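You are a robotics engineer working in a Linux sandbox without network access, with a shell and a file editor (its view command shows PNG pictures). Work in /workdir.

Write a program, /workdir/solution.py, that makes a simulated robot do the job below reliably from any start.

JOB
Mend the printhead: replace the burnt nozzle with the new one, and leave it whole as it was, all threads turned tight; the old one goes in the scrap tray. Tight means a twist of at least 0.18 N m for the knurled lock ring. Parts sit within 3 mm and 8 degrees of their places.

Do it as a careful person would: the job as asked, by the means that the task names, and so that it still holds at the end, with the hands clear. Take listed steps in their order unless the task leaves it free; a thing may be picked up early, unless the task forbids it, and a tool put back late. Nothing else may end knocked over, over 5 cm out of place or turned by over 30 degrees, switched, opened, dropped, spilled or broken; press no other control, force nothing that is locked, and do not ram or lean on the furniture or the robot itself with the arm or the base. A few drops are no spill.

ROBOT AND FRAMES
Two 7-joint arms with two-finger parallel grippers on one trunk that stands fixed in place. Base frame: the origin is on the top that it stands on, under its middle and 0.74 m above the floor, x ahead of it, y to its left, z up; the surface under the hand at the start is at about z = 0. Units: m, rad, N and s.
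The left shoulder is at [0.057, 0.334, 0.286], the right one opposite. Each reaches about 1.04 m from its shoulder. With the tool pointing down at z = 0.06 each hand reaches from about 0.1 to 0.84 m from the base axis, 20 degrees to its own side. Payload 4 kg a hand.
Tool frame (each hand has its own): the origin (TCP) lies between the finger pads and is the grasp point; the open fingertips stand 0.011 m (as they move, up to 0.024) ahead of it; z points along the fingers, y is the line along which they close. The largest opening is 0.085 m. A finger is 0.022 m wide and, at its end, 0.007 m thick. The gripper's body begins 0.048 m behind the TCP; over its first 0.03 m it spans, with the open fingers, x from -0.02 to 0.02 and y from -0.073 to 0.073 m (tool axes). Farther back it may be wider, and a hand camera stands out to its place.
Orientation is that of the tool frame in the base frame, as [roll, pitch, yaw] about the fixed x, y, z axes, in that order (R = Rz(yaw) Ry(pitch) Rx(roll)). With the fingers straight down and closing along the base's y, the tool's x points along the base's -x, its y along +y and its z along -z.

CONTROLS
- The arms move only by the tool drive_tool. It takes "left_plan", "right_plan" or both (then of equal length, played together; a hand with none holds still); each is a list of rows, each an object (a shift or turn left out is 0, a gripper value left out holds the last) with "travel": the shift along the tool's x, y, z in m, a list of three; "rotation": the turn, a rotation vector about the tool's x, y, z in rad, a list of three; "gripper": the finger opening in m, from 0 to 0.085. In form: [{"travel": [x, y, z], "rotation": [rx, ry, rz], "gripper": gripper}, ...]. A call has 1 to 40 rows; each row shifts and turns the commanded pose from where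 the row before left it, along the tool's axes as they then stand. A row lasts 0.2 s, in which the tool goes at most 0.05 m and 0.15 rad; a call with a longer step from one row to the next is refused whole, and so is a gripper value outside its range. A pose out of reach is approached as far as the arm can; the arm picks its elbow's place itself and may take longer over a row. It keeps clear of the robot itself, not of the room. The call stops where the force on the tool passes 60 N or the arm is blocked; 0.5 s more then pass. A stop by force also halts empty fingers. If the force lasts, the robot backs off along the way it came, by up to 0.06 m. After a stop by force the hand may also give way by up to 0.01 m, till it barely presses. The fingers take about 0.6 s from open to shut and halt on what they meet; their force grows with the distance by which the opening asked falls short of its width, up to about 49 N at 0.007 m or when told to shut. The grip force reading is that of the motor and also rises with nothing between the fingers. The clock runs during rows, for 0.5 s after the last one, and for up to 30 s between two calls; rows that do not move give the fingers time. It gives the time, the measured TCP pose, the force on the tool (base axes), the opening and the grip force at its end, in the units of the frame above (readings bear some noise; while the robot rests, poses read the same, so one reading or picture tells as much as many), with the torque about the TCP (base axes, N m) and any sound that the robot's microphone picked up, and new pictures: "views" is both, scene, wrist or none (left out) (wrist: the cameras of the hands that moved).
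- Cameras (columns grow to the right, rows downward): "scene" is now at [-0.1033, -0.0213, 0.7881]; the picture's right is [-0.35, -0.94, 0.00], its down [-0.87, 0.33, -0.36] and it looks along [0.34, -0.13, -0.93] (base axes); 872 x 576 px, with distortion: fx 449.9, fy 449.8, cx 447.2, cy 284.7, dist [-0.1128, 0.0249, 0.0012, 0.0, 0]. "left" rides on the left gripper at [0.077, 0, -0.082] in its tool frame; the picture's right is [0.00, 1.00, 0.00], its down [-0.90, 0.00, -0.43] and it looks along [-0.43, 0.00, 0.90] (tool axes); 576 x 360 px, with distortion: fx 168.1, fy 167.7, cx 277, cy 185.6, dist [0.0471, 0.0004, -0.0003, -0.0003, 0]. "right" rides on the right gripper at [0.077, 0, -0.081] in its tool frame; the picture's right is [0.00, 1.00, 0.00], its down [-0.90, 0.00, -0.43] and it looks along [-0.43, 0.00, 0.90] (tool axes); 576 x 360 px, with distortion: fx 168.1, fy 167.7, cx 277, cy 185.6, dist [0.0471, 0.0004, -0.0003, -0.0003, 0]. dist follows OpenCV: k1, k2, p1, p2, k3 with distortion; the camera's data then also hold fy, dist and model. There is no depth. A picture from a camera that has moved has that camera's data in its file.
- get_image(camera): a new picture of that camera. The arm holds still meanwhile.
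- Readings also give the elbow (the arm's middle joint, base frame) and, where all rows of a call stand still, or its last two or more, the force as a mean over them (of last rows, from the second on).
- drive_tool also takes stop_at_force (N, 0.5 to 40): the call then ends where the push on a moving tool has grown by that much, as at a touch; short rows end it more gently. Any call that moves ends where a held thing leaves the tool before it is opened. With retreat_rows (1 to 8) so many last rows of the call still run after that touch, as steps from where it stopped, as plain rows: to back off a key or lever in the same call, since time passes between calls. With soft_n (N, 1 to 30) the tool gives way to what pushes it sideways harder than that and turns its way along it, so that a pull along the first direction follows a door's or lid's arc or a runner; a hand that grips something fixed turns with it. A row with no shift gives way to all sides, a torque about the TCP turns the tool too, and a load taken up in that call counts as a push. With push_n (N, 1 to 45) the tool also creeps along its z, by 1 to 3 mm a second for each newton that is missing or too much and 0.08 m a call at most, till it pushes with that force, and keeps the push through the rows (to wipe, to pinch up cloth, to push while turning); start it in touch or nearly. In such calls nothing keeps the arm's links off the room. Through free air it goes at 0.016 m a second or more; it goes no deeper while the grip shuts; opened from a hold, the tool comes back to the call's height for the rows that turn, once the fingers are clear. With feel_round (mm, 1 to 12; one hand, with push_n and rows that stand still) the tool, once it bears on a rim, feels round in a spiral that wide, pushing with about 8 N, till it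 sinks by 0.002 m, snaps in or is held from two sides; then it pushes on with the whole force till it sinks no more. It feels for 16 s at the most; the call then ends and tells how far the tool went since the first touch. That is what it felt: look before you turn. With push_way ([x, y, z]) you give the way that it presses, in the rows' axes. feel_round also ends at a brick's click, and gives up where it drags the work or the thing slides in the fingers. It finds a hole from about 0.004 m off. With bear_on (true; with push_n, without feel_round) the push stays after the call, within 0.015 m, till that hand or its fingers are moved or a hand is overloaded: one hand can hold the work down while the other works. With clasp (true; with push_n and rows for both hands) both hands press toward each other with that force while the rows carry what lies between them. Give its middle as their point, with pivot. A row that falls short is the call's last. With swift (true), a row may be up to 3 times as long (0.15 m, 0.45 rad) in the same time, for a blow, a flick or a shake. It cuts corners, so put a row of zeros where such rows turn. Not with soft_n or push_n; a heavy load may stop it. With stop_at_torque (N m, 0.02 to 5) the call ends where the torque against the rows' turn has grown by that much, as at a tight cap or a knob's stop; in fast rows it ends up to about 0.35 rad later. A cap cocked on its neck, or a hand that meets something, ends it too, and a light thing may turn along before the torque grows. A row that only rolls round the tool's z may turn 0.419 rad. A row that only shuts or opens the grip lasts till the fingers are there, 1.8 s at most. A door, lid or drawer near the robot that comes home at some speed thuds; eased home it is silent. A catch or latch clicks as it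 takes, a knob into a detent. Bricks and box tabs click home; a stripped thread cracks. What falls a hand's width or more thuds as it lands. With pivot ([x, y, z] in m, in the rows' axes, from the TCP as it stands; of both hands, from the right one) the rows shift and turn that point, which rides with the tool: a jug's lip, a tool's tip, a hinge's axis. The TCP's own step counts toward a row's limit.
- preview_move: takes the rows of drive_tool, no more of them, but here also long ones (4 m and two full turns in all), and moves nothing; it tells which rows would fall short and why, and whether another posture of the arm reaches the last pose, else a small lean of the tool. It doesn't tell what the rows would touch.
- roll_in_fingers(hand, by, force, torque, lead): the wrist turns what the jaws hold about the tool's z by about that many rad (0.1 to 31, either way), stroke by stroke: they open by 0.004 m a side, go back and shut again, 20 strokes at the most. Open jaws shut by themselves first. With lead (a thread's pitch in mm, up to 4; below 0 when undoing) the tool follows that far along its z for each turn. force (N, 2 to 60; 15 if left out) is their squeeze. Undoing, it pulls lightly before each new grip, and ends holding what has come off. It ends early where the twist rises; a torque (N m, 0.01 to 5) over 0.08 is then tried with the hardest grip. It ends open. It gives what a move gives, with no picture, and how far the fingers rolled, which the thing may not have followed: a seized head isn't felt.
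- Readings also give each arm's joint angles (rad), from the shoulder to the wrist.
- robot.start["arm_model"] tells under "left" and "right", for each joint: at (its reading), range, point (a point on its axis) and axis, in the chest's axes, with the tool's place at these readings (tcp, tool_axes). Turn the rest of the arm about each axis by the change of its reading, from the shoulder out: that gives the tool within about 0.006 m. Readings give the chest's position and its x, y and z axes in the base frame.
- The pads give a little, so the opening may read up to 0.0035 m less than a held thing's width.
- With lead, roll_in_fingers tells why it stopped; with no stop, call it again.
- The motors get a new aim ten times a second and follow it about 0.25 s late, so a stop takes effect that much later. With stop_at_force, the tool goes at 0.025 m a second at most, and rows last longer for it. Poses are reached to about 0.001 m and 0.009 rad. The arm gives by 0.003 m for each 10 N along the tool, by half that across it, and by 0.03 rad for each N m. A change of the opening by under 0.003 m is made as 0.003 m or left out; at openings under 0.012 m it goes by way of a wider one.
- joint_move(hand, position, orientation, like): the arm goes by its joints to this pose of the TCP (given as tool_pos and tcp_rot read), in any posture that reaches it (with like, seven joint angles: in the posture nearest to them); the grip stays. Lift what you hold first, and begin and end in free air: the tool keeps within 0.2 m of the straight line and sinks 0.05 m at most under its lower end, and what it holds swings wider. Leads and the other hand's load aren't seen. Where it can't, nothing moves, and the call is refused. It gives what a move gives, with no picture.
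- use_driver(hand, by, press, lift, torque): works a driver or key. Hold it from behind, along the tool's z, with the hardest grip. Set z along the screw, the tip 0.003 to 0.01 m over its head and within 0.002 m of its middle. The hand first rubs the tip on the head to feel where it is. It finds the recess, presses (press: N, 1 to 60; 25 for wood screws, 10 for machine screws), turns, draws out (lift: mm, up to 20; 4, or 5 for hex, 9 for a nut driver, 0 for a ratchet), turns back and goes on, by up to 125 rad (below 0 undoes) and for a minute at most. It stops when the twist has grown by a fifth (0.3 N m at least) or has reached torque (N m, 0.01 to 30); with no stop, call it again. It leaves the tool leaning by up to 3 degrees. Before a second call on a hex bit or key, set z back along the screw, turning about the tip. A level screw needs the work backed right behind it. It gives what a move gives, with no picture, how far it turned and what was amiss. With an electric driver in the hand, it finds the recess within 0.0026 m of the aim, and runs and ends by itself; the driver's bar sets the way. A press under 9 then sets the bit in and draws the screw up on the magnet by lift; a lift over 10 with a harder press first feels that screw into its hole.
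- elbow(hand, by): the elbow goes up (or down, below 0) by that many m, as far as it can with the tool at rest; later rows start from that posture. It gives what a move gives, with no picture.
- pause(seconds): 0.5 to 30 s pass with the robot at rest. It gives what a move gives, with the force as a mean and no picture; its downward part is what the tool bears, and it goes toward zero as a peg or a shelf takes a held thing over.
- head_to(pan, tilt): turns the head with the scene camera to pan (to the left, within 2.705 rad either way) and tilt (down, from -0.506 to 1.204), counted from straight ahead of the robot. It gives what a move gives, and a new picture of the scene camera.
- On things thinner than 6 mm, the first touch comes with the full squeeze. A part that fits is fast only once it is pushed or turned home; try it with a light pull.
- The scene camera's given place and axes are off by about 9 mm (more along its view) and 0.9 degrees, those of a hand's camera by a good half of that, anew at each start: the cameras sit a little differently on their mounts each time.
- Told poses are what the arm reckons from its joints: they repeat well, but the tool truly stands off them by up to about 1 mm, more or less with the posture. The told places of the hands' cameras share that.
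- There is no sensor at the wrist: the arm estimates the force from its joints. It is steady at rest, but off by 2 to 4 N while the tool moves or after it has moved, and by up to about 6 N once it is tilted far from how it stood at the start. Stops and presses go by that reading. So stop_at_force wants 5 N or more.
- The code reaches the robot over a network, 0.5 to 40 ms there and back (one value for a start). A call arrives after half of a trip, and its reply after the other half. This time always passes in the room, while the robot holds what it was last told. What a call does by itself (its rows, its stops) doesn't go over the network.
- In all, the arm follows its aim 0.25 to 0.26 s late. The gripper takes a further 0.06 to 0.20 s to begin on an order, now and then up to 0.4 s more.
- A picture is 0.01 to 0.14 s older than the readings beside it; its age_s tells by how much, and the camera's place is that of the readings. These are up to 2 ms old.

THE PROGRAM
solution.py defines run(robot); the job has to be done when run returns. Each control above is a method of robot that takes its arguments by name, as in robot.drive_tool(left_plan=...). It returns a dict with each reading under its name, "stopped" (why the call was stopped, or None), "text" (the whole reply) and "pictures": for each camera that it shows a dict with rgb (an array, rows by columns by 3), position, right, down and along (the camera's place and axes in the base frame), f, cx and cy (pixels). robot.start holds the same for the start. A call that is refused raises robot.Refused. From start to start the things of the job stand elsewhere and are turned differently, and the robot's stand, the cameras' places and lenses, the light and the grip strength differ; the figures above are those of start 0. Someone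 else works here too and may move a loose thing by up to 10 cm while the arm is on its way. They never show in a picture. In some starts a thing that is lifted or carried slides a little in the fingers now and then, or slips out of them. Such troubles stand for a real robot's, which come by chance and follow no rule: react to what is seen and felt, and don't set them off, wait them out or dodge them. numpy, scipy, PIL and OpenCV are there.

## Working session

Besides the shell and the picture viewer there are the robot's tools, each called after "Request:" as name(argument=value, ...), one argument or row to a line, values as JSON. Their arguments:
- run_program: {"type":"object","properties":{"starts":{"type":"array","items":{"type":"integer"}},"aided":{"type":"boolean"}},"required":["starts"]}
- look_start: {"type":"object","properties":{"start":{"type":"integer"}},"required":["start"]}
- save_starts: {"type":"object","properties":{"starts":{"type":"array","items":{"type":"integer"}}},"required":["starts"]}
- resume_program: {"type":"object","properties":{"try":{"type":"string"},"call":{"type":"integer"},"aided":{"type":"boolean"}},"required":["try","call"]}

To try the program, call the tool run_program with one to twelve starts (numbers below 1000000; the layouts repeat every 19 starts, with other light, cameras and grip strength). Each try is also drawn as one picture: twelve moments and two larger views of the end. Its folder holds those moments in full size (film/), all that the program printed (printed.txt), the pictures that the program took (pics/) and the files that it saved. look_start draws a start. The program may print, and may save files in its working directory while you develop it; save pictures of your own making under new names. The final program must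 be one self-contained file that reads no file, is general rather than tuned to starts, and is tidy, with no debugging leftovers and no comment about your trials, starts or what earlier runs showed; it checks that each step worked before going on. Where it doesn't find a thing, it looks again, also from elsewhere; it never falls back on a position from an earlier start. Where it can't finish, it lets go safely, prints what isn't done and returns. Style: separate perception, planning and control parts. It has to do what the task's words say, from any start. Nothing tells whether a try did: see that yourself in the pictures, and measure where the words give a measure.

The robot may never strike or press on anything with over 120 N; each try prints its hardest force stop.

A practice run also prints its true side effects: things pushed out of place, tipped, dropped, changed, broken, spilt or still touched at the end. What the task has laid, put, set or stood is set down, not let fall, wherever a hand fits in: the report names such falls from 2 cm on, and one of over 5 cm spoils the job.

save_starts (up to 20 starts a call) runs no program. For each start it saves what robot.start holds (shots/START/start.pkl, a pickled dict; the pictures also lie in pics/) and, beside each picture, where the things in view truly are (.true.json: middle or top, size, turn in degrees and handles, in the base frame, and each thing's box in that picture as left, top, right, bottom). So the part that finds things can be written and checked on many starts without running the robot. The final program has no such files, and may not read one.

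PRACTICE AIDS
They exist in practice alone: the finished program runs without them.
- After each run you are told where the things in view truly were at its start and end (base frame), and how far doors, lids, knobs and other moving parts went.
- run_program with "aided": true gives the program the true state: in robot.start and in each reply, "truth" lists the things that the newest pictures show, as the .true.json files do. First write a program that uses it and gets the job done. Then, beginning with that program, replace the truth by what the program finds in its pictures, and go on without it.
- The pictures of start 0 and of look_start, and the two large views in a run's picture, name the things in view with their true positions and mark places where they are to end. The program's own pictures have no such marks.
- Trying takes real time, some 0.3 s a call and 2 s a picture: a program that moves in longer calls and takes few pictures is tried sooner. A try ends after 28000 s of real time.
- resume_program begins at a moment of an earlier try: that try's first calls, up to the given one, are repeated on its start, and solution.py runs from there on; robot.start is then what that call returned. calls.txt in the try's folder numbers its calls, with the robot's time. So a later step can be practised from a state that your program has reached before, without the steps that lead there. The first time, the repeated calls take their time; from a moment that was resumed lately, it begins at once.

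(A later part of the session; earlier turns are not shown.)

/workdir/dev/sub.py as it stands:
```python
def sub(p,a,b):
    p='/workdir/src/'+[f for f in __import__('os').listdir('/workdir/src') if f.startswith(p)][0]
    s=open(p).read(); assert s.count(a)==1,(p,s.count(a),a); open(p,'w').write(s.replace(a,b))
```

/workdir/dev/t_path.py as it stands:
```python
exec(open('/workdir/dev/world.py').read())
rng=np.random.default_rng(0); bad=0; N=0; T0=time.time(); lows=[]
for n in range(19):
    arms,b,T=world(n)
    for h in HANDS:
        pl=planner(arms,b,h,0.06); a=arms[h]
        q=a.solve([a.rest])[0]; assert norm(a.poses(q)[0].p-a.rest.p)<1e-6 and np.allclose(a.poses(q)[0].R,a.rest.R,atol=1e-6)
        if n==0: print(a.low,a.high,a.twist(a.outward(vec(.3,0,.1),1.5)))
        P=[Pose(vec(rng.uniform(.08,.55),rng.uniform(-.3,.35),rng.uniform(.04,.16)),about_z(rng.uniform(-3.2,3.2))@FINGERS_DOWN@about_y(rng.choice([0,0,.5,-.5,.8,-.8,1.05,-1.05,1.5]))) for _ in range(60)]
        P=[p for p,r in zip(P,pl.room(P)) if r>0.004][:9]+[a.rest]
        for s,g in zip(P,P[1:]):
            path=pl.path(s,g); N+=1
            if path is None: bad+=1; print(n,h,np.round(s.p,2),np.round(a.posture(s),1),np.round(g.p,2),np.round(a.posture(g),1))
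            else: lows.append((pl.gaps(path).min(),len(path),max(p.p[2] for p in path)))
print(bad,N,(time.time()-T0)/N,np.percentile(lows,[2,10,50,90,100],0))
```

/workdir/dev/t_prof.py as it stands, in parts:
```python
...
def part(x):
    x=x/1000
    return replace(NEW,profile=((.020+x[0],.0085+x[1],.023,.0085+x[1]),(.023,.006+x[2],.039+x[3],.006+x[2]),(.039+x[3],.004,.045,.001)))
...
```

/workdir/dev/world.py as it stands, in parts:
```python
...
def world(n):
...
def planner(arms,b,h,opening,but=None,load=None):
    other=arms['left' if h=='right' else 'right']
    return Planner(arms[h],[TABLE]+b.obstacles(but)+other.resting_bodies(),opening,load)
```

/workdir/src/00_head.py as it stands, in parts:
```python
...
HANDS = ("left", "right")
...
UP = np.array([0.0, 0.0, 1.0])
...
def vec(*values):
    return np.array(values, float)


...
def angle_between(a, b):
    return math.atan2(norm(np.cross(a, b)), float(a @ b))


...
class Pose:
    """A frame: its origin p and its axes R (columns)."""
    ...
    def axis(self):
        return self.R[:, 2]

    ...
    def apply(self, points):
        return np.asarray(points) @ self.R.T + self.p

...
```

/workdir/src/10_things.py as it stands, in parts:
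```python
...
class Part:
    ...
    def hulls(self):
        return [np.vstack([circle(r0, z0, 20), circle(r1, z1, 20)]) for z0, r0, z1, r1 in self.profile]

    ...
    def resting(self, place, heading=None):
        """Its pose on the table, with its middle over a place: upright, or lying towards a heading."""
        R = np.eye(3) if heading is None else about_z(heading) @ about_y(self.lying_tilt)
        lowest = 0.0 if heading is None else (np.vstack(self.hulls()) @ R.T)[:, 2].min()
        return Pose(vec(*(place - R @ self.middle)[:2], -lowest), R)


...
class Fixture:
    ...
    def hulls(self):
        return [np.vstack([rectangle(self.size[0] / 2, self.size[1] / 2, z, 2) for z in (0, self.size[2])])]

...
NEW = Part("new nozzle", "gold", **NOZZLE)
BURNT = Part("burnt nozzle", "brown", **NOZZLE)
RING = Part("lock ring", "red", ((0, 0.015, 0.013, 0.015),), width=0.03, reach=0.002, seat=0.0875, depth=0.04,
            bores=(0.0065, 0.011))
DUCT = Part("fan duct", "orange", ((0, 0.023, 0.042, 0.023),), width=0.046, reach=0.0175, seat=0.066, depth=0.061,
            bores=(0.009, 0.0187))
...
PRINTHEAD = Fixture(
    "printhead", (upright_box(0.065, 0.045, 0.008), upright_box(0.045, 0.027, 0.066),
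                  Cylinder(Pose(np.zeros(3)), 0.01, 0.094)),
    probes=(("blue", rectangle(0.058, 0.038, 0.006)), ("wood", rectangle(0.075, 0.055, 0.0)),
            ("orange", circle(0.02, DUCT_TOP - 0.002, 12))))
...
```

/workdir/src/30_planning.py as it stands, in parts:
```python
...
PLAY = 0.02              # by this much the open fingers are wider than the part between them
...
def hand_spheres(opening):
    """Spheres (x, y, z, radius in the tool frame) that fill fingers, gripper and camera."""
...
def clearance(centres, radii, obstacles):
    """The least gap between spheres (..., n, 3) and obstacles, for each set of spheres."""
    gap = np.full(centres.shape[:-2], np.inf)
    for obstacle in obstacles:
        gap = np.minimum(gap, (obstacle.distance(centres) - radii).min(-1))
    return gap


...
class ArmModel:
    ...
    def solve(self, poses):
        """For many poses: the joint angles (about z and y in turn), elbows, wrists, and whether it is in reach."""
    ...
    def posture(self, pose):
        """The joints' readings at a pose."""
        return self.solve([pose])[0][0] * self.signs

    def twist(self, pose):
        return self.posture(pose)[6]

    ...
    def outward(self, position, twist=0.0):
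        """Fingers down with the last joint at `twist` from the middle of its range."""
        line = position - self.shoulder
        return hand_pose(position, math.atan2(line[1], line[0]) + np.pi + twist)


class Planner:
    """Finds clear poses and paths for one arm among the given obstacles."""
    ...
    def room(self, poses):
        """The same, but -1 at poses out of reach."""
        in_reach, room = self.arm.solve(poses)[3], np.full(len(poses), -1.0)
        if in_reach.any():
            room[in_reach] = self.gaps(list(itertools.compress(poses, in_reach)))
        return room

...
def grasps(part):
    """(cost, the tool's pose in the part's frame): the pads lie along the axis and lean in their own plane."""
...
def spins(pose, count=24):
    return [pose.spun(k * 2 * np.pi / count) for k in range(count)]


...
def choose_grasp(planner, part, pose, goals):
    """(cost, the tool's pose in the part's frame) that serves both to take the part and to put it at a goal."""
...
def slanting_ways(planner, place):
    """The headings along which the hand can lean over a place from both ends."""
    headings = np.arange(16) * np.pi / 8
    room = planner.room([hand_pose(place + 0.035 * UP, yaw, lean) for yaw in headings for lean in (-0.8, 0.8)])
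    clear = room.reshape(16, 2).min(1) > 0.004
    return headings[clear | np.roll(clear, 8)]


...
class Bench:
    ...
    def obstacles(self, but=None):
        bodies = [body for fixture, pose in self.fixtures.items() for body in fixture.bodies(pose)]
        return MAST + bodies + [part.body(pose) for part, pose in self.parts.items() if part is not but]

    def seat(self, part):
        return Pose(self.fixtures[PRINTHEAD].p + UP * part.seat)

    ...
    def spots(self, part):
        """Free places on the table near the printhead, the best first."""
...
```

```bash
cd /workdir && sed -i 's/<1e-6 and np.allclose(a.poses(q)\[0\].R,a.rest.R,atol=1e-6)/<1e-4/' dev/t_path.py && python3 dev/t_path.py; cat > dev/t_lie.py <<'E'
exec(open('/workdir/dev/world.py').read())
rng=np.random.default_rng(int(sys.argv[1])); part={'new':NEW,'ring':RING,'duct':DUCT}[sys.argv[2]]; mode=sys.argv[3]
res=[]; T0=time.time()
def spot_goals(arms,b,h,part,lying=False,slanting=False):
    pl=planner(arms,b,h,part.width+PLAY,part,hand_spheres(part.width))
    for spot in b.spots(part):
        poses=[arms[h].outward(spot+UP*z,t) for z in (.05,.1) for t in (-1,0,1)]
        if pl.room(poses).min()<.015: continue
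        hs=slanting_ways(pl,spot) if slanting or lying else [None]
        if len(hs): return [p for hd in (hs if lying else [None]) for p in spins(part.resting(spot,hd))]
    return []
for n in list(range(19))*2:
    arms,b,T=world(n); head=b.fixtures[PRINTHEAD].p
    for p in (DUCT,RING,BURNT,NEW): b.parts.pop(p)
    while True:
        c=head+vec(rng.uniform(-.2,.2),rng.uniform(-.22,.22),0)
        pose=part.resting(c,rng.uniform(-3.2,3.2)) if mode=='lie' else part.resting(c)@part.reversal if mode=='down' else part.resting(c)
        if clearance(pose.apply(np.vstack(part.hulls()+[np.zeros(3)]))[None],0.,b.obstacles())[0]>0.004: break
    b.parts[part]=pose; plans=[]
    for h in HANDS:
        gp=planner(arms,b,h,part.width+PLAY,part,hand_spheres(part.width))
        goals=spins(b.seat(part)) if part is NEW or mode=='up' else spot_goals(arms,b,h,part,mode=='down',True)
        plans.append((*choose_grasp(gp,part,pose,goals),h))
    cost,g,h=min(plans,key=lambda p:p[0])
    if g is None: print(n,np.round(c-head,3),np.round(c,2),np.round(pose.axis,1),'gap',np.round(clearance(pose.apply(np.vstack(part.hulls()))[None],0.,b.obstacles(part))[0],3))
    res.append((cost,g and round(math.degrees(angle_between(g.axis,-UP)))))
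print(sum(r[1] is None for r in res),'of',len(res),[(round(float(c),1),l) for c,l in res if l is not None],(time.time()-T0)/len(res))
E
python3 dev/t_lie.py 0 new lie
```

```text
[-3.00433 -2.04911 -2.95433  0.4     -2.35433  0.3     -2.75433] [3.00433 2.04911 2.95433 2.47073 2.35433 1.96204 2.75433] -1.500142845974796
0 left [0.47 0.01 0.07] [0.7 0.8 0.  1.6 0.  0.8 0.5] [0.21 0.05 0.09] [2.3 1.4 0.  2.4 1.4 1.3 2.5]
0 left [0.21 0.05 0.09] [2.3 1.4 0.  2.4 1.4 1.3 2.5] [ 0.5  -0.15  0.05] [ 0.5  1.   0.   1.9 -2.2  0.9 -0.3]
[-3.00433 -2.04911 -2.95433  0.4     -2.35433  0.3     -2.75433] [3.00433 2.04911 2.95433 2.47073 2.35433 1.96204 2.75433] 1.499952975789253
2 right [0.2  0.35 0.04] [ 1.4  1.2 -0.   0.7 -0.   1.3 -0.7] [ 0.53 -0.18  0.14] [ 0.3  0.6 -0.   1.6 -0.   0.9 -1.1]
14 right [ 0.5  -0.13  0.16] [ 0.7  0.5 -0.   2.   0.8  0.6 -1.7] [ 0.12 -0.17  0.09] [ 2.1  0.9 -0.   2.2  0.5  1.1  0. ]
14 right [ 0.12 -0.17  0.09] [ 2.1  0.9 -0.   2.2  0.5  1.1  0. ] [ 0.34 -0.18  0.1 ] [ 0.5  0.4 -0.   2.2 -0.   0.5  1.6]
18 right [0.32 0.26 0.06] [ 1.1  1.  -0.   1.  -0.   1.1 -1.7] [ 0.44 -0.14  0.05] [ 0.1  1.3 -0.   1.1 -0.5  1.8  2.7]
18 right [ 0.44 -0.14  0.05] [ 0.1  1.3 -0.   1.1 -0.5  1.8  2.7] [0.18 0.26 0.04] [ 1.4  0.9 -0.   1.2 -0.   1.  -0.6]
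7 342 0.03481558819263302 [[4.70783370e-03 7.00000000e+00 8.69564724e-02]
 [9.47678029e-03 1.20000000e+01 1.06294426e-01]
 [2.09921816e-02 2.50000000e+01 1.44495601e-01]
 [4.85076201e-02 4.00000000e+01 3.25700000e-01]
 [1.36065643e-01 5.70000000e+01 3.78202587e-01]]
1 [-0.193  0.138  0.   ] [0.15 0.25 0.  ] [-0.9  0.5 -0.1] gap 0.135
9 [-0.166  0.146  0.   ] [0.17 0.26 0.  ] [-0.3  1.  -0.1] gap 0.112
15 [-0.158  0.057  0.   ] [ 0.08 -0.03  0.  ] [-0.9  0.4 -0.1] gap 0.026
18 [ 0.173 -0.169  0.   ] [ 0.46 -0.1   0.  ] [ 0.1  1.  -0.1] gap 0.038
1 [0.145 0.212 0.   ] [0.49 0.33 0.  ] [-1.   0.2 -0.1] gap 0.052
3 [-0.189  0.096  0.   ] [0.1  0.21 0.  ] [-1.  -0.  -0.1] gap 0.132
5 [-0.174  0.15   0.   ] [0.12 0.07 0.  ] [-0.9 -0.4 -0.1] gap 0.069
7 [-0.085  0.038  0.   ] [0.11 0.05 0.  ] [ 0.9  0.3 -0.1] gap 0.027
9 [-0.035  0.14   0.   ] [0.31 0.25 0.  ] [ 0.7  0.7 -0.1] gap 0.008
9 of 38 [(2.1, 90), (2.2, 90), (2.3, 90), (1.9, 45), (1.5, 30), (2.2, 90), (2.4, 90), (2.1, 90), (2.1, 90), (2.5, 90), (2.1, 90), (2.4, 90), (1.9, 45), (2.2, 90), (2.2, 90), (1.9, 45), (2.2, 90), (2.1, 90), (2.2, 90), (2.1, 90), (2.2, 90), (2.1, 90), (2.1, 90), (2.1, 90), (2.2, 90), (2.1, 90), (2.2, 90), (2.2, 90), (2.1, 90)] 0.29325911873265315
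```

```bash
cd /workdir && python3 - <<'E'
exec(open('/workdir/dev/sub.py').read())
sub('30','''        return self.posture(pose)[6]''','''        return -self.solve([pose])[0][0, 6]''')
s=open('dev/t_lie.py').read()
s=s.replace("    if g is None: print(","""    if g is None and (part is NEW or mode!='down'):
        cost,g,h=min([(*choose_grasp(planner(arms,b,h,part.width+PLAY,part,hand_spheres(part.width)),part,pose,spot_goals(arms,b,h,part,mode=='lie',mode=='lie')),h) for h in HANDS],key=lambda p:p[0]); cost+=10
    if g is None: print(""")
open('dev/t_lie.py','w').write(s)
E
(python3 dev/t_lie.py 0 new lie; python3 dev/t_lie.py 0 new up;python3 dev/t_lie.py 0 duct lie) > /tmp/a.txt & (python3 dev/t_lie.py 0 ring down; python3 dev/t_lie.py 0 duct down;  python3 dev/t_lie.py 0 ring lie) > /tmp/b.txt; wait; cut -c1-420 /tmp/a.txt /tmp/b.txt
```

```text
1 [-0.193  0.138  0.   ] [0.15 0.25 0.  ] [-0.9  0.5 -0.1] gap 0.135
9 [-0.166  0.146  0.   ] [0.17 0.26 0.  ] [-0.3  1.  -0.1] gap 0.112
15 [-0.158  0.057  0.   ] [ 0.08 -0.03  0.  ] [-0.9  0.4 -0.1] gap 0.026
18 [ 0.173 -0.169  0.   ] [ 0.46 -0.1   0.  ] [ 0.1  1.  -0.1] gap 0.038
1 [0.145 0.212 0.   ] [0.49 0.33 0.  ] [-1.   0.2 -0.1] gap 0.052
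3 [-0.189  0.096  0.   ] [0.1  0.21 0.  ] [-1.  -0.  -0.1] gap 0.132
5 [-0.174  0.15   0.   ] [0.12 0.07 0.  ] [-0.9 -0.4 -0.1] gap 0.069
9 [-0.035  0.14   0.   ] [0.31 0.25 0.  ] [ 0.7  0.7 -0.1] gap 0.008
8 of 38 [(2.1, 90), (2.2, 90), (2.3, 90), (1.9, 45), (1.5, 30), (2.2, 90), (2.4, 90), (2.1, 90), (2.1, 90), (2.5, 90), (2.1, 90), (2.4, 90), (1.9, 45), (2.2, 90), (2.2, 90), (1.9, 45), (2.2, 90), (2.1, 90), (2.2, 90), (12.2, 90), (2.1, 90), (2.2, 90), (2.1, 90), (2.1, 90), (2.1, 90), (2.2, 90), (2.1, 90), (2.2, 90), (2.2, 90), (2.1, 90)] 0.43960736927233246
0 of 38 [(0.2, 0), (0.2, 0), (0.2, 0), (0.2, 0), (0.2, 0), (0.2, 0), (0.2, 0), (0.6, 15), (0.2, 0), (0.2, 0), (0.2, 0), (0.2, 0), (0.2, 0), (0.2, 0), (0.2, 0), (0.2, 0), (0.2, 0), (0.2, 0), (0.2, 0), (0.2, 0), (0.2, 0), (0.2, 0), (0.6, 15), (0.2, 0), (0.2, 0), (0.2, 0), (0.2, 0), (0.2, 0), (0.2, 0), (0.2, 0), (0.2, 0), (0.6, 15), (0.6, 15), (0.2, 0), (0.2, 0), (0.2, 0), (0.2, 0), (0.2, 0)] 0.1875082568118447
17 [0.145 0.212 0.   ] [0.44 0.33 0.  ] [-1.   0.2  0. ] gap 0.033
1 of 38 [(1.3, 45), (11.1, 120), (11.6, 80), (11.0, 135), (1.2, 45), (0.4, 15), (1.1, 45), (1.0, 45), (11.3, 135), (2.0, 80), (1.2, 45), (1.8, 80), (1.2, 45), (0.9, 45), (0.4, 15), (1.2, 60), (0.7, 30), (10.9, 135), (0.7, 30), (0.8, 30), (11.1, 60), (10.9, 135), (11.5, 80), (11.1, 120), (11.5, 80), (11.5, 80), (1.2, 45), (11.3, 120), (0.4, 15), (1.8, 80), (1.0, 45), (1.2, 45), (10.9, 135), (1.0, 45), (10.9, 135), (1.
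2 [0.043 0.101 0.   ] [0.33 0.17 0.  ] [ 0.  0. -1.] gap 0.021
9 [0.074 0.066 0.   ] [0.41 0.18 0.  ] [ 0.  0. -1.] gap 0.014
12 [-0.109  0.054  0.   ] [0.23 0.17 0.  ] [ 0.  0. -1.] gap 0.049
3 of 38 [(1.4, 165), (1.4, 165), (1.8, 135), (1.8, 135), (1.8, 135), (1.8, 135), (1.8, 135), (1.8, 135), (2.0, 135), (1.8, 135), (1.6, 150), (1.6, 150), (1.5, 150), (1.8, 135), (1.8, 135), (1.9, 135), (1.4, 165), (1.4, 165), (2.0, 120), (1.8, 135), (1.8, 135), (2.0, 135), (1.8, 135), (1.8, 135), (1.8, 135), (1.9, 120), (1.8, 135), (1.8, 135), (2.0, 135), (1.5, 150), (1.5, 150), (1.6, 150), (1.8, 135), (1.8, 135), (1.
2 [0.043 0.101 0.   ] [0.33 0.17 0.  ] [ 0.  0. -1.] gap 0.013
1 of 38 [(0.5, 165), (0.7, 150), (1.0, 135), (1.0, 135), (1.1, 135), (0.9, 135), (1.0, 135), (1.0, 135), (1.1, 135), (1.0, 135), (0.7, 150), (1.2, 135), (0.8, 150), (1.0, 135), (0.7, 150), (1.0, 135), (1.0, 135), (0.5, 165), (0.5, 165), (0.7, 150), (1.6, 135), (1.9, 135), (1.0, 135), (1.0, 135), (1.0, 135), (1.0, 135), (1.0, 135), (1.1, 135), (1.0, 135), (0.7, 150), (1.1, 135), (0.7, 150), (1.0, 135), (0.7, 150), (0.
10 [0.124 0.027 0.   ] [ 0.46 -0.01  0.  ] [ 0.2 -1.   0. ] gap 0.008
1 of 38 [(1.9, 45), (11.7, 120), (11.9, 80), (11.8, 120), (1.9, 45), (1.2, 15), (1.9, 60), (11.7, 100), (1.8, 45), (11.7, 120), (11.7, 120), (12.0, 60), (1.8, 45), (2.0, 60), (11.8, 120), (1.9, 60), (11.8, 80), (11.7, 80), (11.6, 135), (1.7, 45), (11.9, 90), (11.8, 80), (11.7, 135), (11.8, 80), (11.8, 120), (11.8, 80), (1.8, 45), (1.7, 45), (11.8, 80), (1.8, 45), (11.7, 120), (1.8, 45), (11.7, 120), (11.8, 80), (1.8,
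```

```bash
cd /workdir && python3 - <<'E'
exec(open('/workdir/dev/world.py').read())
for n,c,ax in ((1,(0.15,0.25),(-.9,.5)),(9,(0.17,0.26),(-.3,1)),(5,(.12,.07),(-.9,-.4)),(18,(.46,-.1),(.1,1))):
    arms,b,T=world(n)
    for p in (DUCT,RING,BURNT,NEW): b.parts.pop(p)
    pose=NEW.resting(vec(*c,0),math.atan2(ax[1],ax[0])); b.parts[NEW]=pose
    for h in HANDS:
        gp=planner(arms,b,h,NEW.width+PLAY,NEW,hand_spheres(NEW.width)); out={}
        for base,g in grasps(NEW):
            for sp in spins(Pose(np.zeros(3))):
                t=pose@sp@g
                if abs(t.R[2,1])<.25 and t.axis[2]<-.6:
                    q,_,_,ok=arms[h].solve([t]); k=(round(math.degrees(angle_between(g.axis,-UP))),round(q[0,6],1),bool(ok[0]))
                    gaps=[Planner(arms[h],[o],0.032,hand_spheres(0.012)).gaps([t])[0] for o in gp.obstacles]
                    v=(round(min(gaps),4),int(np.argmin(gaps)))
                    out[k]=max(out.get(k,(-9,0)),v)
        print(n,h,{k:v for k,v in out.items() if k[0] in(45,80,90)})
E
```

```text
1 left {(45, np.float64(-2.1), False): (np.float64(-0.0722), 0), (45, np.float64(-2.0), False): (np.float64(-0.0712), 0), (45, np.float64(-1.9), False): (np.float64(-0.0709), 0), (45, np.float64(-1.8), False): (np.float64(-0.0706), 0), (45, np.float64(1.3), False): (np.float64(-0.0732), 0), (45, np.float64(1.4), False): (np.float64(-0.0729), 0), (45, np.float64(1.2), False): (np.float64(-0.074), 0), (45, np.float64(1.1), False): (np.float64(-0.0764), 0), (80, np.float64(-0.9), False): (np.float64(-0.0769), 0), (80, np.float64(2.3), False): (np.float64(-0.064), 0), (80, np.float64(2.2), False): (np.float64(-0.0638), 0), (90, np.float64(-0.3), False): (np.float64(-0.049), 0), (90, np.float64(2.8), False): (np.float64(-0.0257), 0)}
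1 right {(45, np.float64(-0.9), False): (np.float64(-0.0706), 15), (45, np.float64(2.3), False): (np.float64(-0.074), 15), (45, np.float64(2.2), False): (np.float64(-0.0729), 15), (80, np.float64(-0.9), True): (np.float64(-0.0769), 15), (80, np.float64(2.2), True): (np.float64(-0.0678), 15), (90, np.float64(-1.1), True): (np.float64(-0.049), 15), (90, np.float64(2.1), True): (np.float64(-0.0327), 15)}
9 left {(45, np.float64(0.9), False): (np.float64(-0.0347), 0), (45, np.float64(0.8), False): (np.float64(-0.0349), 0), (45, np.float64(-2.3), False): (np.float64(-0.0349), 0), (45, np.float64(-2.2), False): (np.float64(-0.0347), 0), (80, np.float64(1.5), False): (np.float64(-0.0152), 0), (80, np.float64(-1.6), False): (np.float64(-0.0145), 0), (90, np.float64(1.0), False): (np.float64(-0.0176), 0), (90, np.float64(-2.2), False): (np.float64(-0.0016), 0), (90, np.float64(-2.1), False): (np.float64(-0.007), 0)}
9 right {(45, np.float64(-0.5), False): (np.float64(-0.0629), 15), (45, np.float64(2.7), False): (np.float64(-0.0629), 15), (80, np.float64(-0.4), True): (np.float64(-0.0273), 15), (80, np.float64(2.8), False): (np.float64(-0.0273), 15), (90, np.float64(-0.4), True): (np.float64(-0.0176), 15), (90, np.float64(2.7), True): (np.float64(-0.0087), 16)}
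5 left {(45, np.float64(0.1), True): (np.float64(-0.0536), 3), (45, np.float64(-3.0), False): (np.float64(-0.0536), 3), (80, np.float64(0.3), True): (np.float64(-0.0262), 2), (80, np.float64(0.4), True): (np.float64(-0.027), 2), (80, np.float64(-2.7), True): (np.float64(-0.015), 2), (80, np.float64(-2.8), False): (np.float64(-0.0158), 2), (90, np.float64(0.6), False): (np.float64(-0.0203), 2), (90, np.float64(0.7), False): (np.float64(-0.0209), 2), (90, np.float64(-2.4), False): (np.float64(0.0029), 0), (90, np.float64(-2.5), False): (np.float64(-0.0011), 0), (90, np.float64(-2.6), False): (np.float64(-0.0129), 0)}
5 right {(45, np.float64(0.1), True): (np.float64(-0.0548), 2), (45, np.float64(0.0), True): (np.float64(-0.0536), 3), (45, np.float64(-3.1), False): (np.float64(-0.0536), 3), (80, np.float64(-0.9), True): (np.float64(-0.0262), 2), (80, np.float64(-1.0), True): (np.float64(-0.0273), 2), (80, np.float64(2.2), True): (np.float64(-0.015), 2), (90, np.float64(-1.7), True): (np.float64(-0.0203), 2), (90, np.float64(1.4), True): (np.float64(0.0029), 0), (90, np.float64(1.5), True): (np.float64(-0.005), 0)}
18 left {(45, np.float64(-0.4), True): (np.float64(-0.0676), 14), (45, np.float64(2.7), True): (np.float64(-0.0676), 14), (45, np.float64(2.8), True): (np.float64(-0.0676), 14), (45, np.float64(2.8), False): (np.float64(-0.0676), 14), (80, np.float64(-1.7), True): (np.float64(-0.0507), 13), (80, np.float64(1.4), True): (np.float64(-0.0507), 13), (90, np.float64(-2.1), True): (np.float64(-0.0458), 14), (90, np.float64(1.0), True): (np.float64(-0.028), 13)}
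18 right {(45, np.float64(-0.5), True): (np.float64(-0.0676), 14), (45, np.float64(2.7), True): (np.float64(-0.0676), 14), (80, np.float64(-0.6), True): (np.float64(-0.0507), 13), (80, np.float64(2.5), True): (np.float64(-0.0507), 13), (90, np.float64(-0.7), True): (np.float64(-0.0458), 14), (90, np.float64(2.4), True): (np.float64(-0.028), 13)}
```

```bash
cd /workdir && wc -l src/*.py dev/*.py && cat src/00_head.py src/10_things.py
```

```text
   147 src/00_head.py
   122 src/10_things.py
   364 src/20_perception.py
   376 src/30_planning.py
   153 src/40_control.py
   367 src/50_handling.py
   174 src/60_job.py
   114 dev/aided1.py
     1 dev/arm.py
    50 dev/base.py
     8 dev/c.py
    51 dev/dbg.py
    25 dev/e1.py
    27 dev/e2.py
    28 dev/e3.py
    26 dev/e4.py
     7 dev/e5.py
    26 dev/e6.py
    16 dev/geo1.py
    28 dev/hist.py
    24 dev/kin0.py
    26 dev/off.py
     3 dev/sub.py
    14 dev/sum1.py
    28 dev/t_cal.py
     9 dev/t_dark.py
    28 dev/t_fix.py
    18 dev/t_grasp.py
    29 dev/t_lie.py
     5 dev/t_m2.py
    15 dev/t_mast.py
    15 dev/t_path.py
    15 dev/t_plan.py
    26 dev/t_prof.py
     9 dev/tail.py
    25 dev/tail_flip.py
    10 dev/v.py
    26 dev/world.py
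     6 dev/x1.py
  2441 total
"""Replace the burnt nozzle of the printhead.

The fan duct is pulled off and the lock ring unscrewed, the burnt nozzle is laid
in the scrap tray, the new one is put in the socket, and ring and duct go back on.

Parts of this file: geometry, what the things look like, perception (pictures in,
poses out), planning (poses in, paths out), control (the robot's calls) and the job.
"""
import copy
import itertools
import math
from dataclasses import dataclass, field, replace

import cv2
import numpy as np
from scipy.optimize import least_squares
from scipy.spatial.transform import Rotation

HANDS = ("left", "right")


class Trouble(Exception):
    """A step did not work."""


# ============================================================================
# Geometry
# ============================================================================

UP = np.array([0.0, 0.0, 1.0])
FINGERS_DOWN = np.diag([-1.0, 1.0, -1.0])


def vec(*values):
    return np.array(values, float)


def norm(v):
    return float(np.linalg.norm(v))


def unit(v):
    return v / (np.linalg.norm(v, axis=-1, keepdims=True) + 1e-12)


def wrap(angle):
    return (angle + np.pi) % (2 * np.pi) - np.pi


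def turn(rotation_vector):
    return Rotation.from_rotvec(rotation_vector).as_matrix()


def turn_vector(matrix):
    return Rotation.from_matrix(matrix).as_rotvec()


def about_z(angle):
    return turn(vec(0, 0, angle))


def about_y(angle):
    return turn(vec(0, angle, 0))


def angle_between(a, b):
    return math.atan2(norm(np.cross(a, b)), float(a @ b))


def swing(a, b):
    """The shortest turn from direction a to direction b, as a rotation vector."""
    normal = np.cross(a, b)
    if norm(normal) < 1e-9:
        normal = np.cross(a, vec(0.6, 0.8, 0.0))
    return unit(normal) * angle_between(a, b)


@dataclass
class Pose:
    """A frame: its origin p and its axes R (columns)."""
    p: np.ndarray
    R: np.ndarray = field(default_factory=lambda: np.eye(3))

    @property
    def axis(self):
        return self.R[:, 2]

    @property
    def tilt(self):
        return angle_between(self.axis, UP)

    def __matmul__(self, other):
        return Pose(self.p + self.R @ other.p, self.R @ other.R)

    def inverse(self):
        return Pose(-self.R.T @ self.p, self.R.T)

    def apply(self, points):
        return np.asarray(points) @ self.R.T + self.p

    def shifted(self, shift):
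        return Pose(self.p + shift, self.R)

    def spun(self, angle):
        return Pose(self.p, self.R @ about_z(angle))


def along(foot, axis):
    """The pose of a round thing from its foot and its axis."""
    return Pose(np.asarray(foot, float), turn(swing(UP, unit(np.asarray(axis, float)))))


def hand_pose(position, yaw, lean=0.0):
    """Fingers down, turned by yaw and leant about their closing line."""
    return Pose(np.asarray(position, float), about_z(yaw) @ FINGERS_DOWN @ about_y(lean))


@dataclass
class Box:
    pose: Pose
    half: np.ndarray

    def distance(self, points):
        excess = np.abs((points - self.pose.p) @ self.pose.R) - self.half
        return np.linalg.norm(np.maximum(excess, 0), axis=-1) + np.minimum(excess.max(-1), 0)


@dataclass
class Cylinder:
    """From its pose's origin along its axis."""
    pose: Pose
    radius: float
    length: float

    def distance(self, points):
        local = (points - self.pose.p) @ self.pose.R
        excess = np.stack([np.hypot(local[..., 0], local[..., 1]) - self.radius,
                           np.abs(local[..., 2] - self.length / 2) - self.length / 2], -1)
        return np.linalg.norm(np.maximum(excess, 0), axis=-1) + np.minimum(excess.max(-1), 0)


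def block(pose, low, high):
    """The box between two corners given in a frame."""
    low, high = np.asarray(low, float), np.asarray(high, float)
    return Box(Pose(pose.apply((low + high) / 2), pose.R), (high - low) / 2)


# ============================================================================
# The things of the job
# ============================================================================


def circle(radius, z, count):
    angles = np.arange(count) * 2 * np.pi / count
    return np.stack([radius * np.cos(angles), radius * np.sin(angles), np.full(count, z)], 1)


def rectangle(half_x, half_y, z, count=6):
    steps = np.linspace(-1, 1, count)
    return np.array([(x * half_x, y * half_y, z) for x in steps for y in steps if max(abs(x), abs(y)) == 1])


def upright_box(half_x, half_y, height, x=0.0, y=0.0):
    return Box(Pose(vec(x, y, height / 2)), vec(half_x, half_y, height / 2))


@dataclass(frozen=True, eq=False)
class Part:
    """A round part. Its frame lies in the middle of its foot, with z along its axis."""
    name: str
    colour: str
    profile: tuple       # the stretches (z0, r0, z1, r1) that show in its colour
    width: float         # where it is gripped
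    reach: float         # the fingertips stay this far above its foot
    seat: float          # the height of its foot on the printhead
    depth: float         # how far it goes up till it is clear of the printhead
    lying_tilt: float = np.pi / 2
    bores: tuple = ()    # of a hollow part: the radii of the hole in its top and of the mouth at its foot

    @property
    def length(self):
        return self.profile[-1][2]

    @property
    def radius(self):
        return max(stretch[3] for stretch in self.profile)

    @property
    def middle(self):
        """The middle of what shows in its colour."""
        return UP * (self.profile[0][0] + self.length) / 2

    @property
    def reversal(self):
        """The pose that takes the same room end for end."""
        return Pose(2 * self.middle, about_y(np.pi))

    def hulls(self):
        return [np.vstack([circle(r0, z0, 20), circle(r1, z1, 20)]) for z0, r0, z1, r1 in self.profile]

    def body(self, pose):
        return Cylinder(pose, self.radius, self.length)

    def resting(self, place, heading=None):
        """Its pose on the table, with its middle over a place: upright, or lying towards a heading."""
        R = np.eye(3) if heading is None else about_z(heading) @ about_y(self.lying_tilt)
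        lowest = 0.0 if heading is None else (np.vstack(self.hulls()) @ R.T)[:, 2].min()
        return Pose(vec(*(place - R @ self.middle)[:2], -lowest), R)


@dataclass(frozen=True, eq=False)
class Fixture:
    """A thing that stands on the table. Its frame lies on the table, with x along its long side.

    It is known either as a box of one colour or by probes: points at which a picture shows given colours."""
    name: str
    solids: tuple        # the room that it takes
    colour: str = ""
    size: tuple = ()
    probes: tuple = ()
    yaws: tuple = (0.0, np.pi)

    @property
    def middle(self):
        return UP * self.size[2] / 2

    def hulls(self):
        return [np.vstack([rectangle(self.size[0] / 2, self.size[1] / 2, z, 2) for z in (0, self.size[2])])]

    def bodies(self, pose):
        return [replace(solid, pose=pose @ solid.pose) for solid in self.solids]

    def points(self, pose):
        """Points that fill the room that it takes."""
        lattice = np.array(list(itertools.product(np.linspace(-1, 1, 5), repeat=3)))
        return np.vstack([box.pose.apply(lattice * (box.half + 0.003)) for box in self.bodies(pose)])


NOZZLE = dict(profile=((0.018, 0.007, 0.023, 0.0085), (0.023, 0.006, 0.038, 0.006), (0.038, 0.004, 0.045, 0.001)),
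              width=0.012, reach=0.0245, seat=0.0745, depth=0.028, lying_tilt=math.radians(98))
NEW = Part("new nozzle", "gold", **NOZZLE)
BURNT = Part("burnt nozzle", "brown", **NOZZLE)
RING = Part("lock ring", "red", ((0, 0.015, 0.013, 0.015),), width=0.03, reach=0.002, seat=0.0875, depth=0.04,
            bores=(0.0065, 0.011))
DUCT = Part("fan duct", "orange", ((0, 0.023, 0.042, 0.023),), width=0.046, reach=0.0175, seat=0.066, depth=0.061,
            bores=(0.009, 0.0187))
DUCT_TOP = DUCT.seat + DUCT.length
DUCT_MARKS = 12

PRINTHEAD = Fixture(
    "printhead", (upright_box(0.065, 0.045, 0.008), upright_box(0.045, 0.027, 0.066),
                  Cylinder(Pose(np.zeros(3)), 0.01, 0.094)),
    probes=(("blue", rectangle(0.058, 0.038, 0.006)), ("wood", rectangle(0.075, 0.055, 0.0)),
            ("orange", circle(0.02, DUCT_TOP - 0.002, 12))))
TRAY = Fixture(
    "scrap tray", (upright_box(0.06, 0.045, 0.004), *(upright_box(0.002, 0.045, 0.025, x=x) for x in (-0.058, 0.058)),
                   *(upright_box(0.06, 0.002, 0.025, y=y) for y in (-0.043, 0.043))),
    colour="gold", size=(0.12, 0.09, 0.025))
HOLDER = Fixture("nozzle holder", (upright_box(0.032, 0.025, 0.028),), colour="teal", size=(0.064, 0.05, 0.028))
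SHEET = Pose(np.zeros(3), turn(vec(-0.47, 0, 0)))
LEAFLET = Fixture(
    "leaflet", (block(SHEET, (-0.21, 0, 0), (0.21, 0.03, 0.3)), upright_box(0.21, 0.06, 0.15, y=0.14)),
    probes=(("grey", SHEET.apply([(x, 0, 0.012) for x in np.linspace(-0.2, 0.2, 17)])),
            ("grey", SHEET.apply([(x, 0, z) for x in (-0.2, 0.2) for z in np.linspace(0.02, 0.12, 6)])),
            ("wood", np.array([(x, -0.012, 0) for x in np.linspace(-0.2, 0.2, 17)])),
            ("wood", SHEET.apply([(x, 0, z) for x in (-0.222, 0.222) for z in np.linspace(0, 0.06, 5)]))),
    yaws=(-2.7, -0.4))
```

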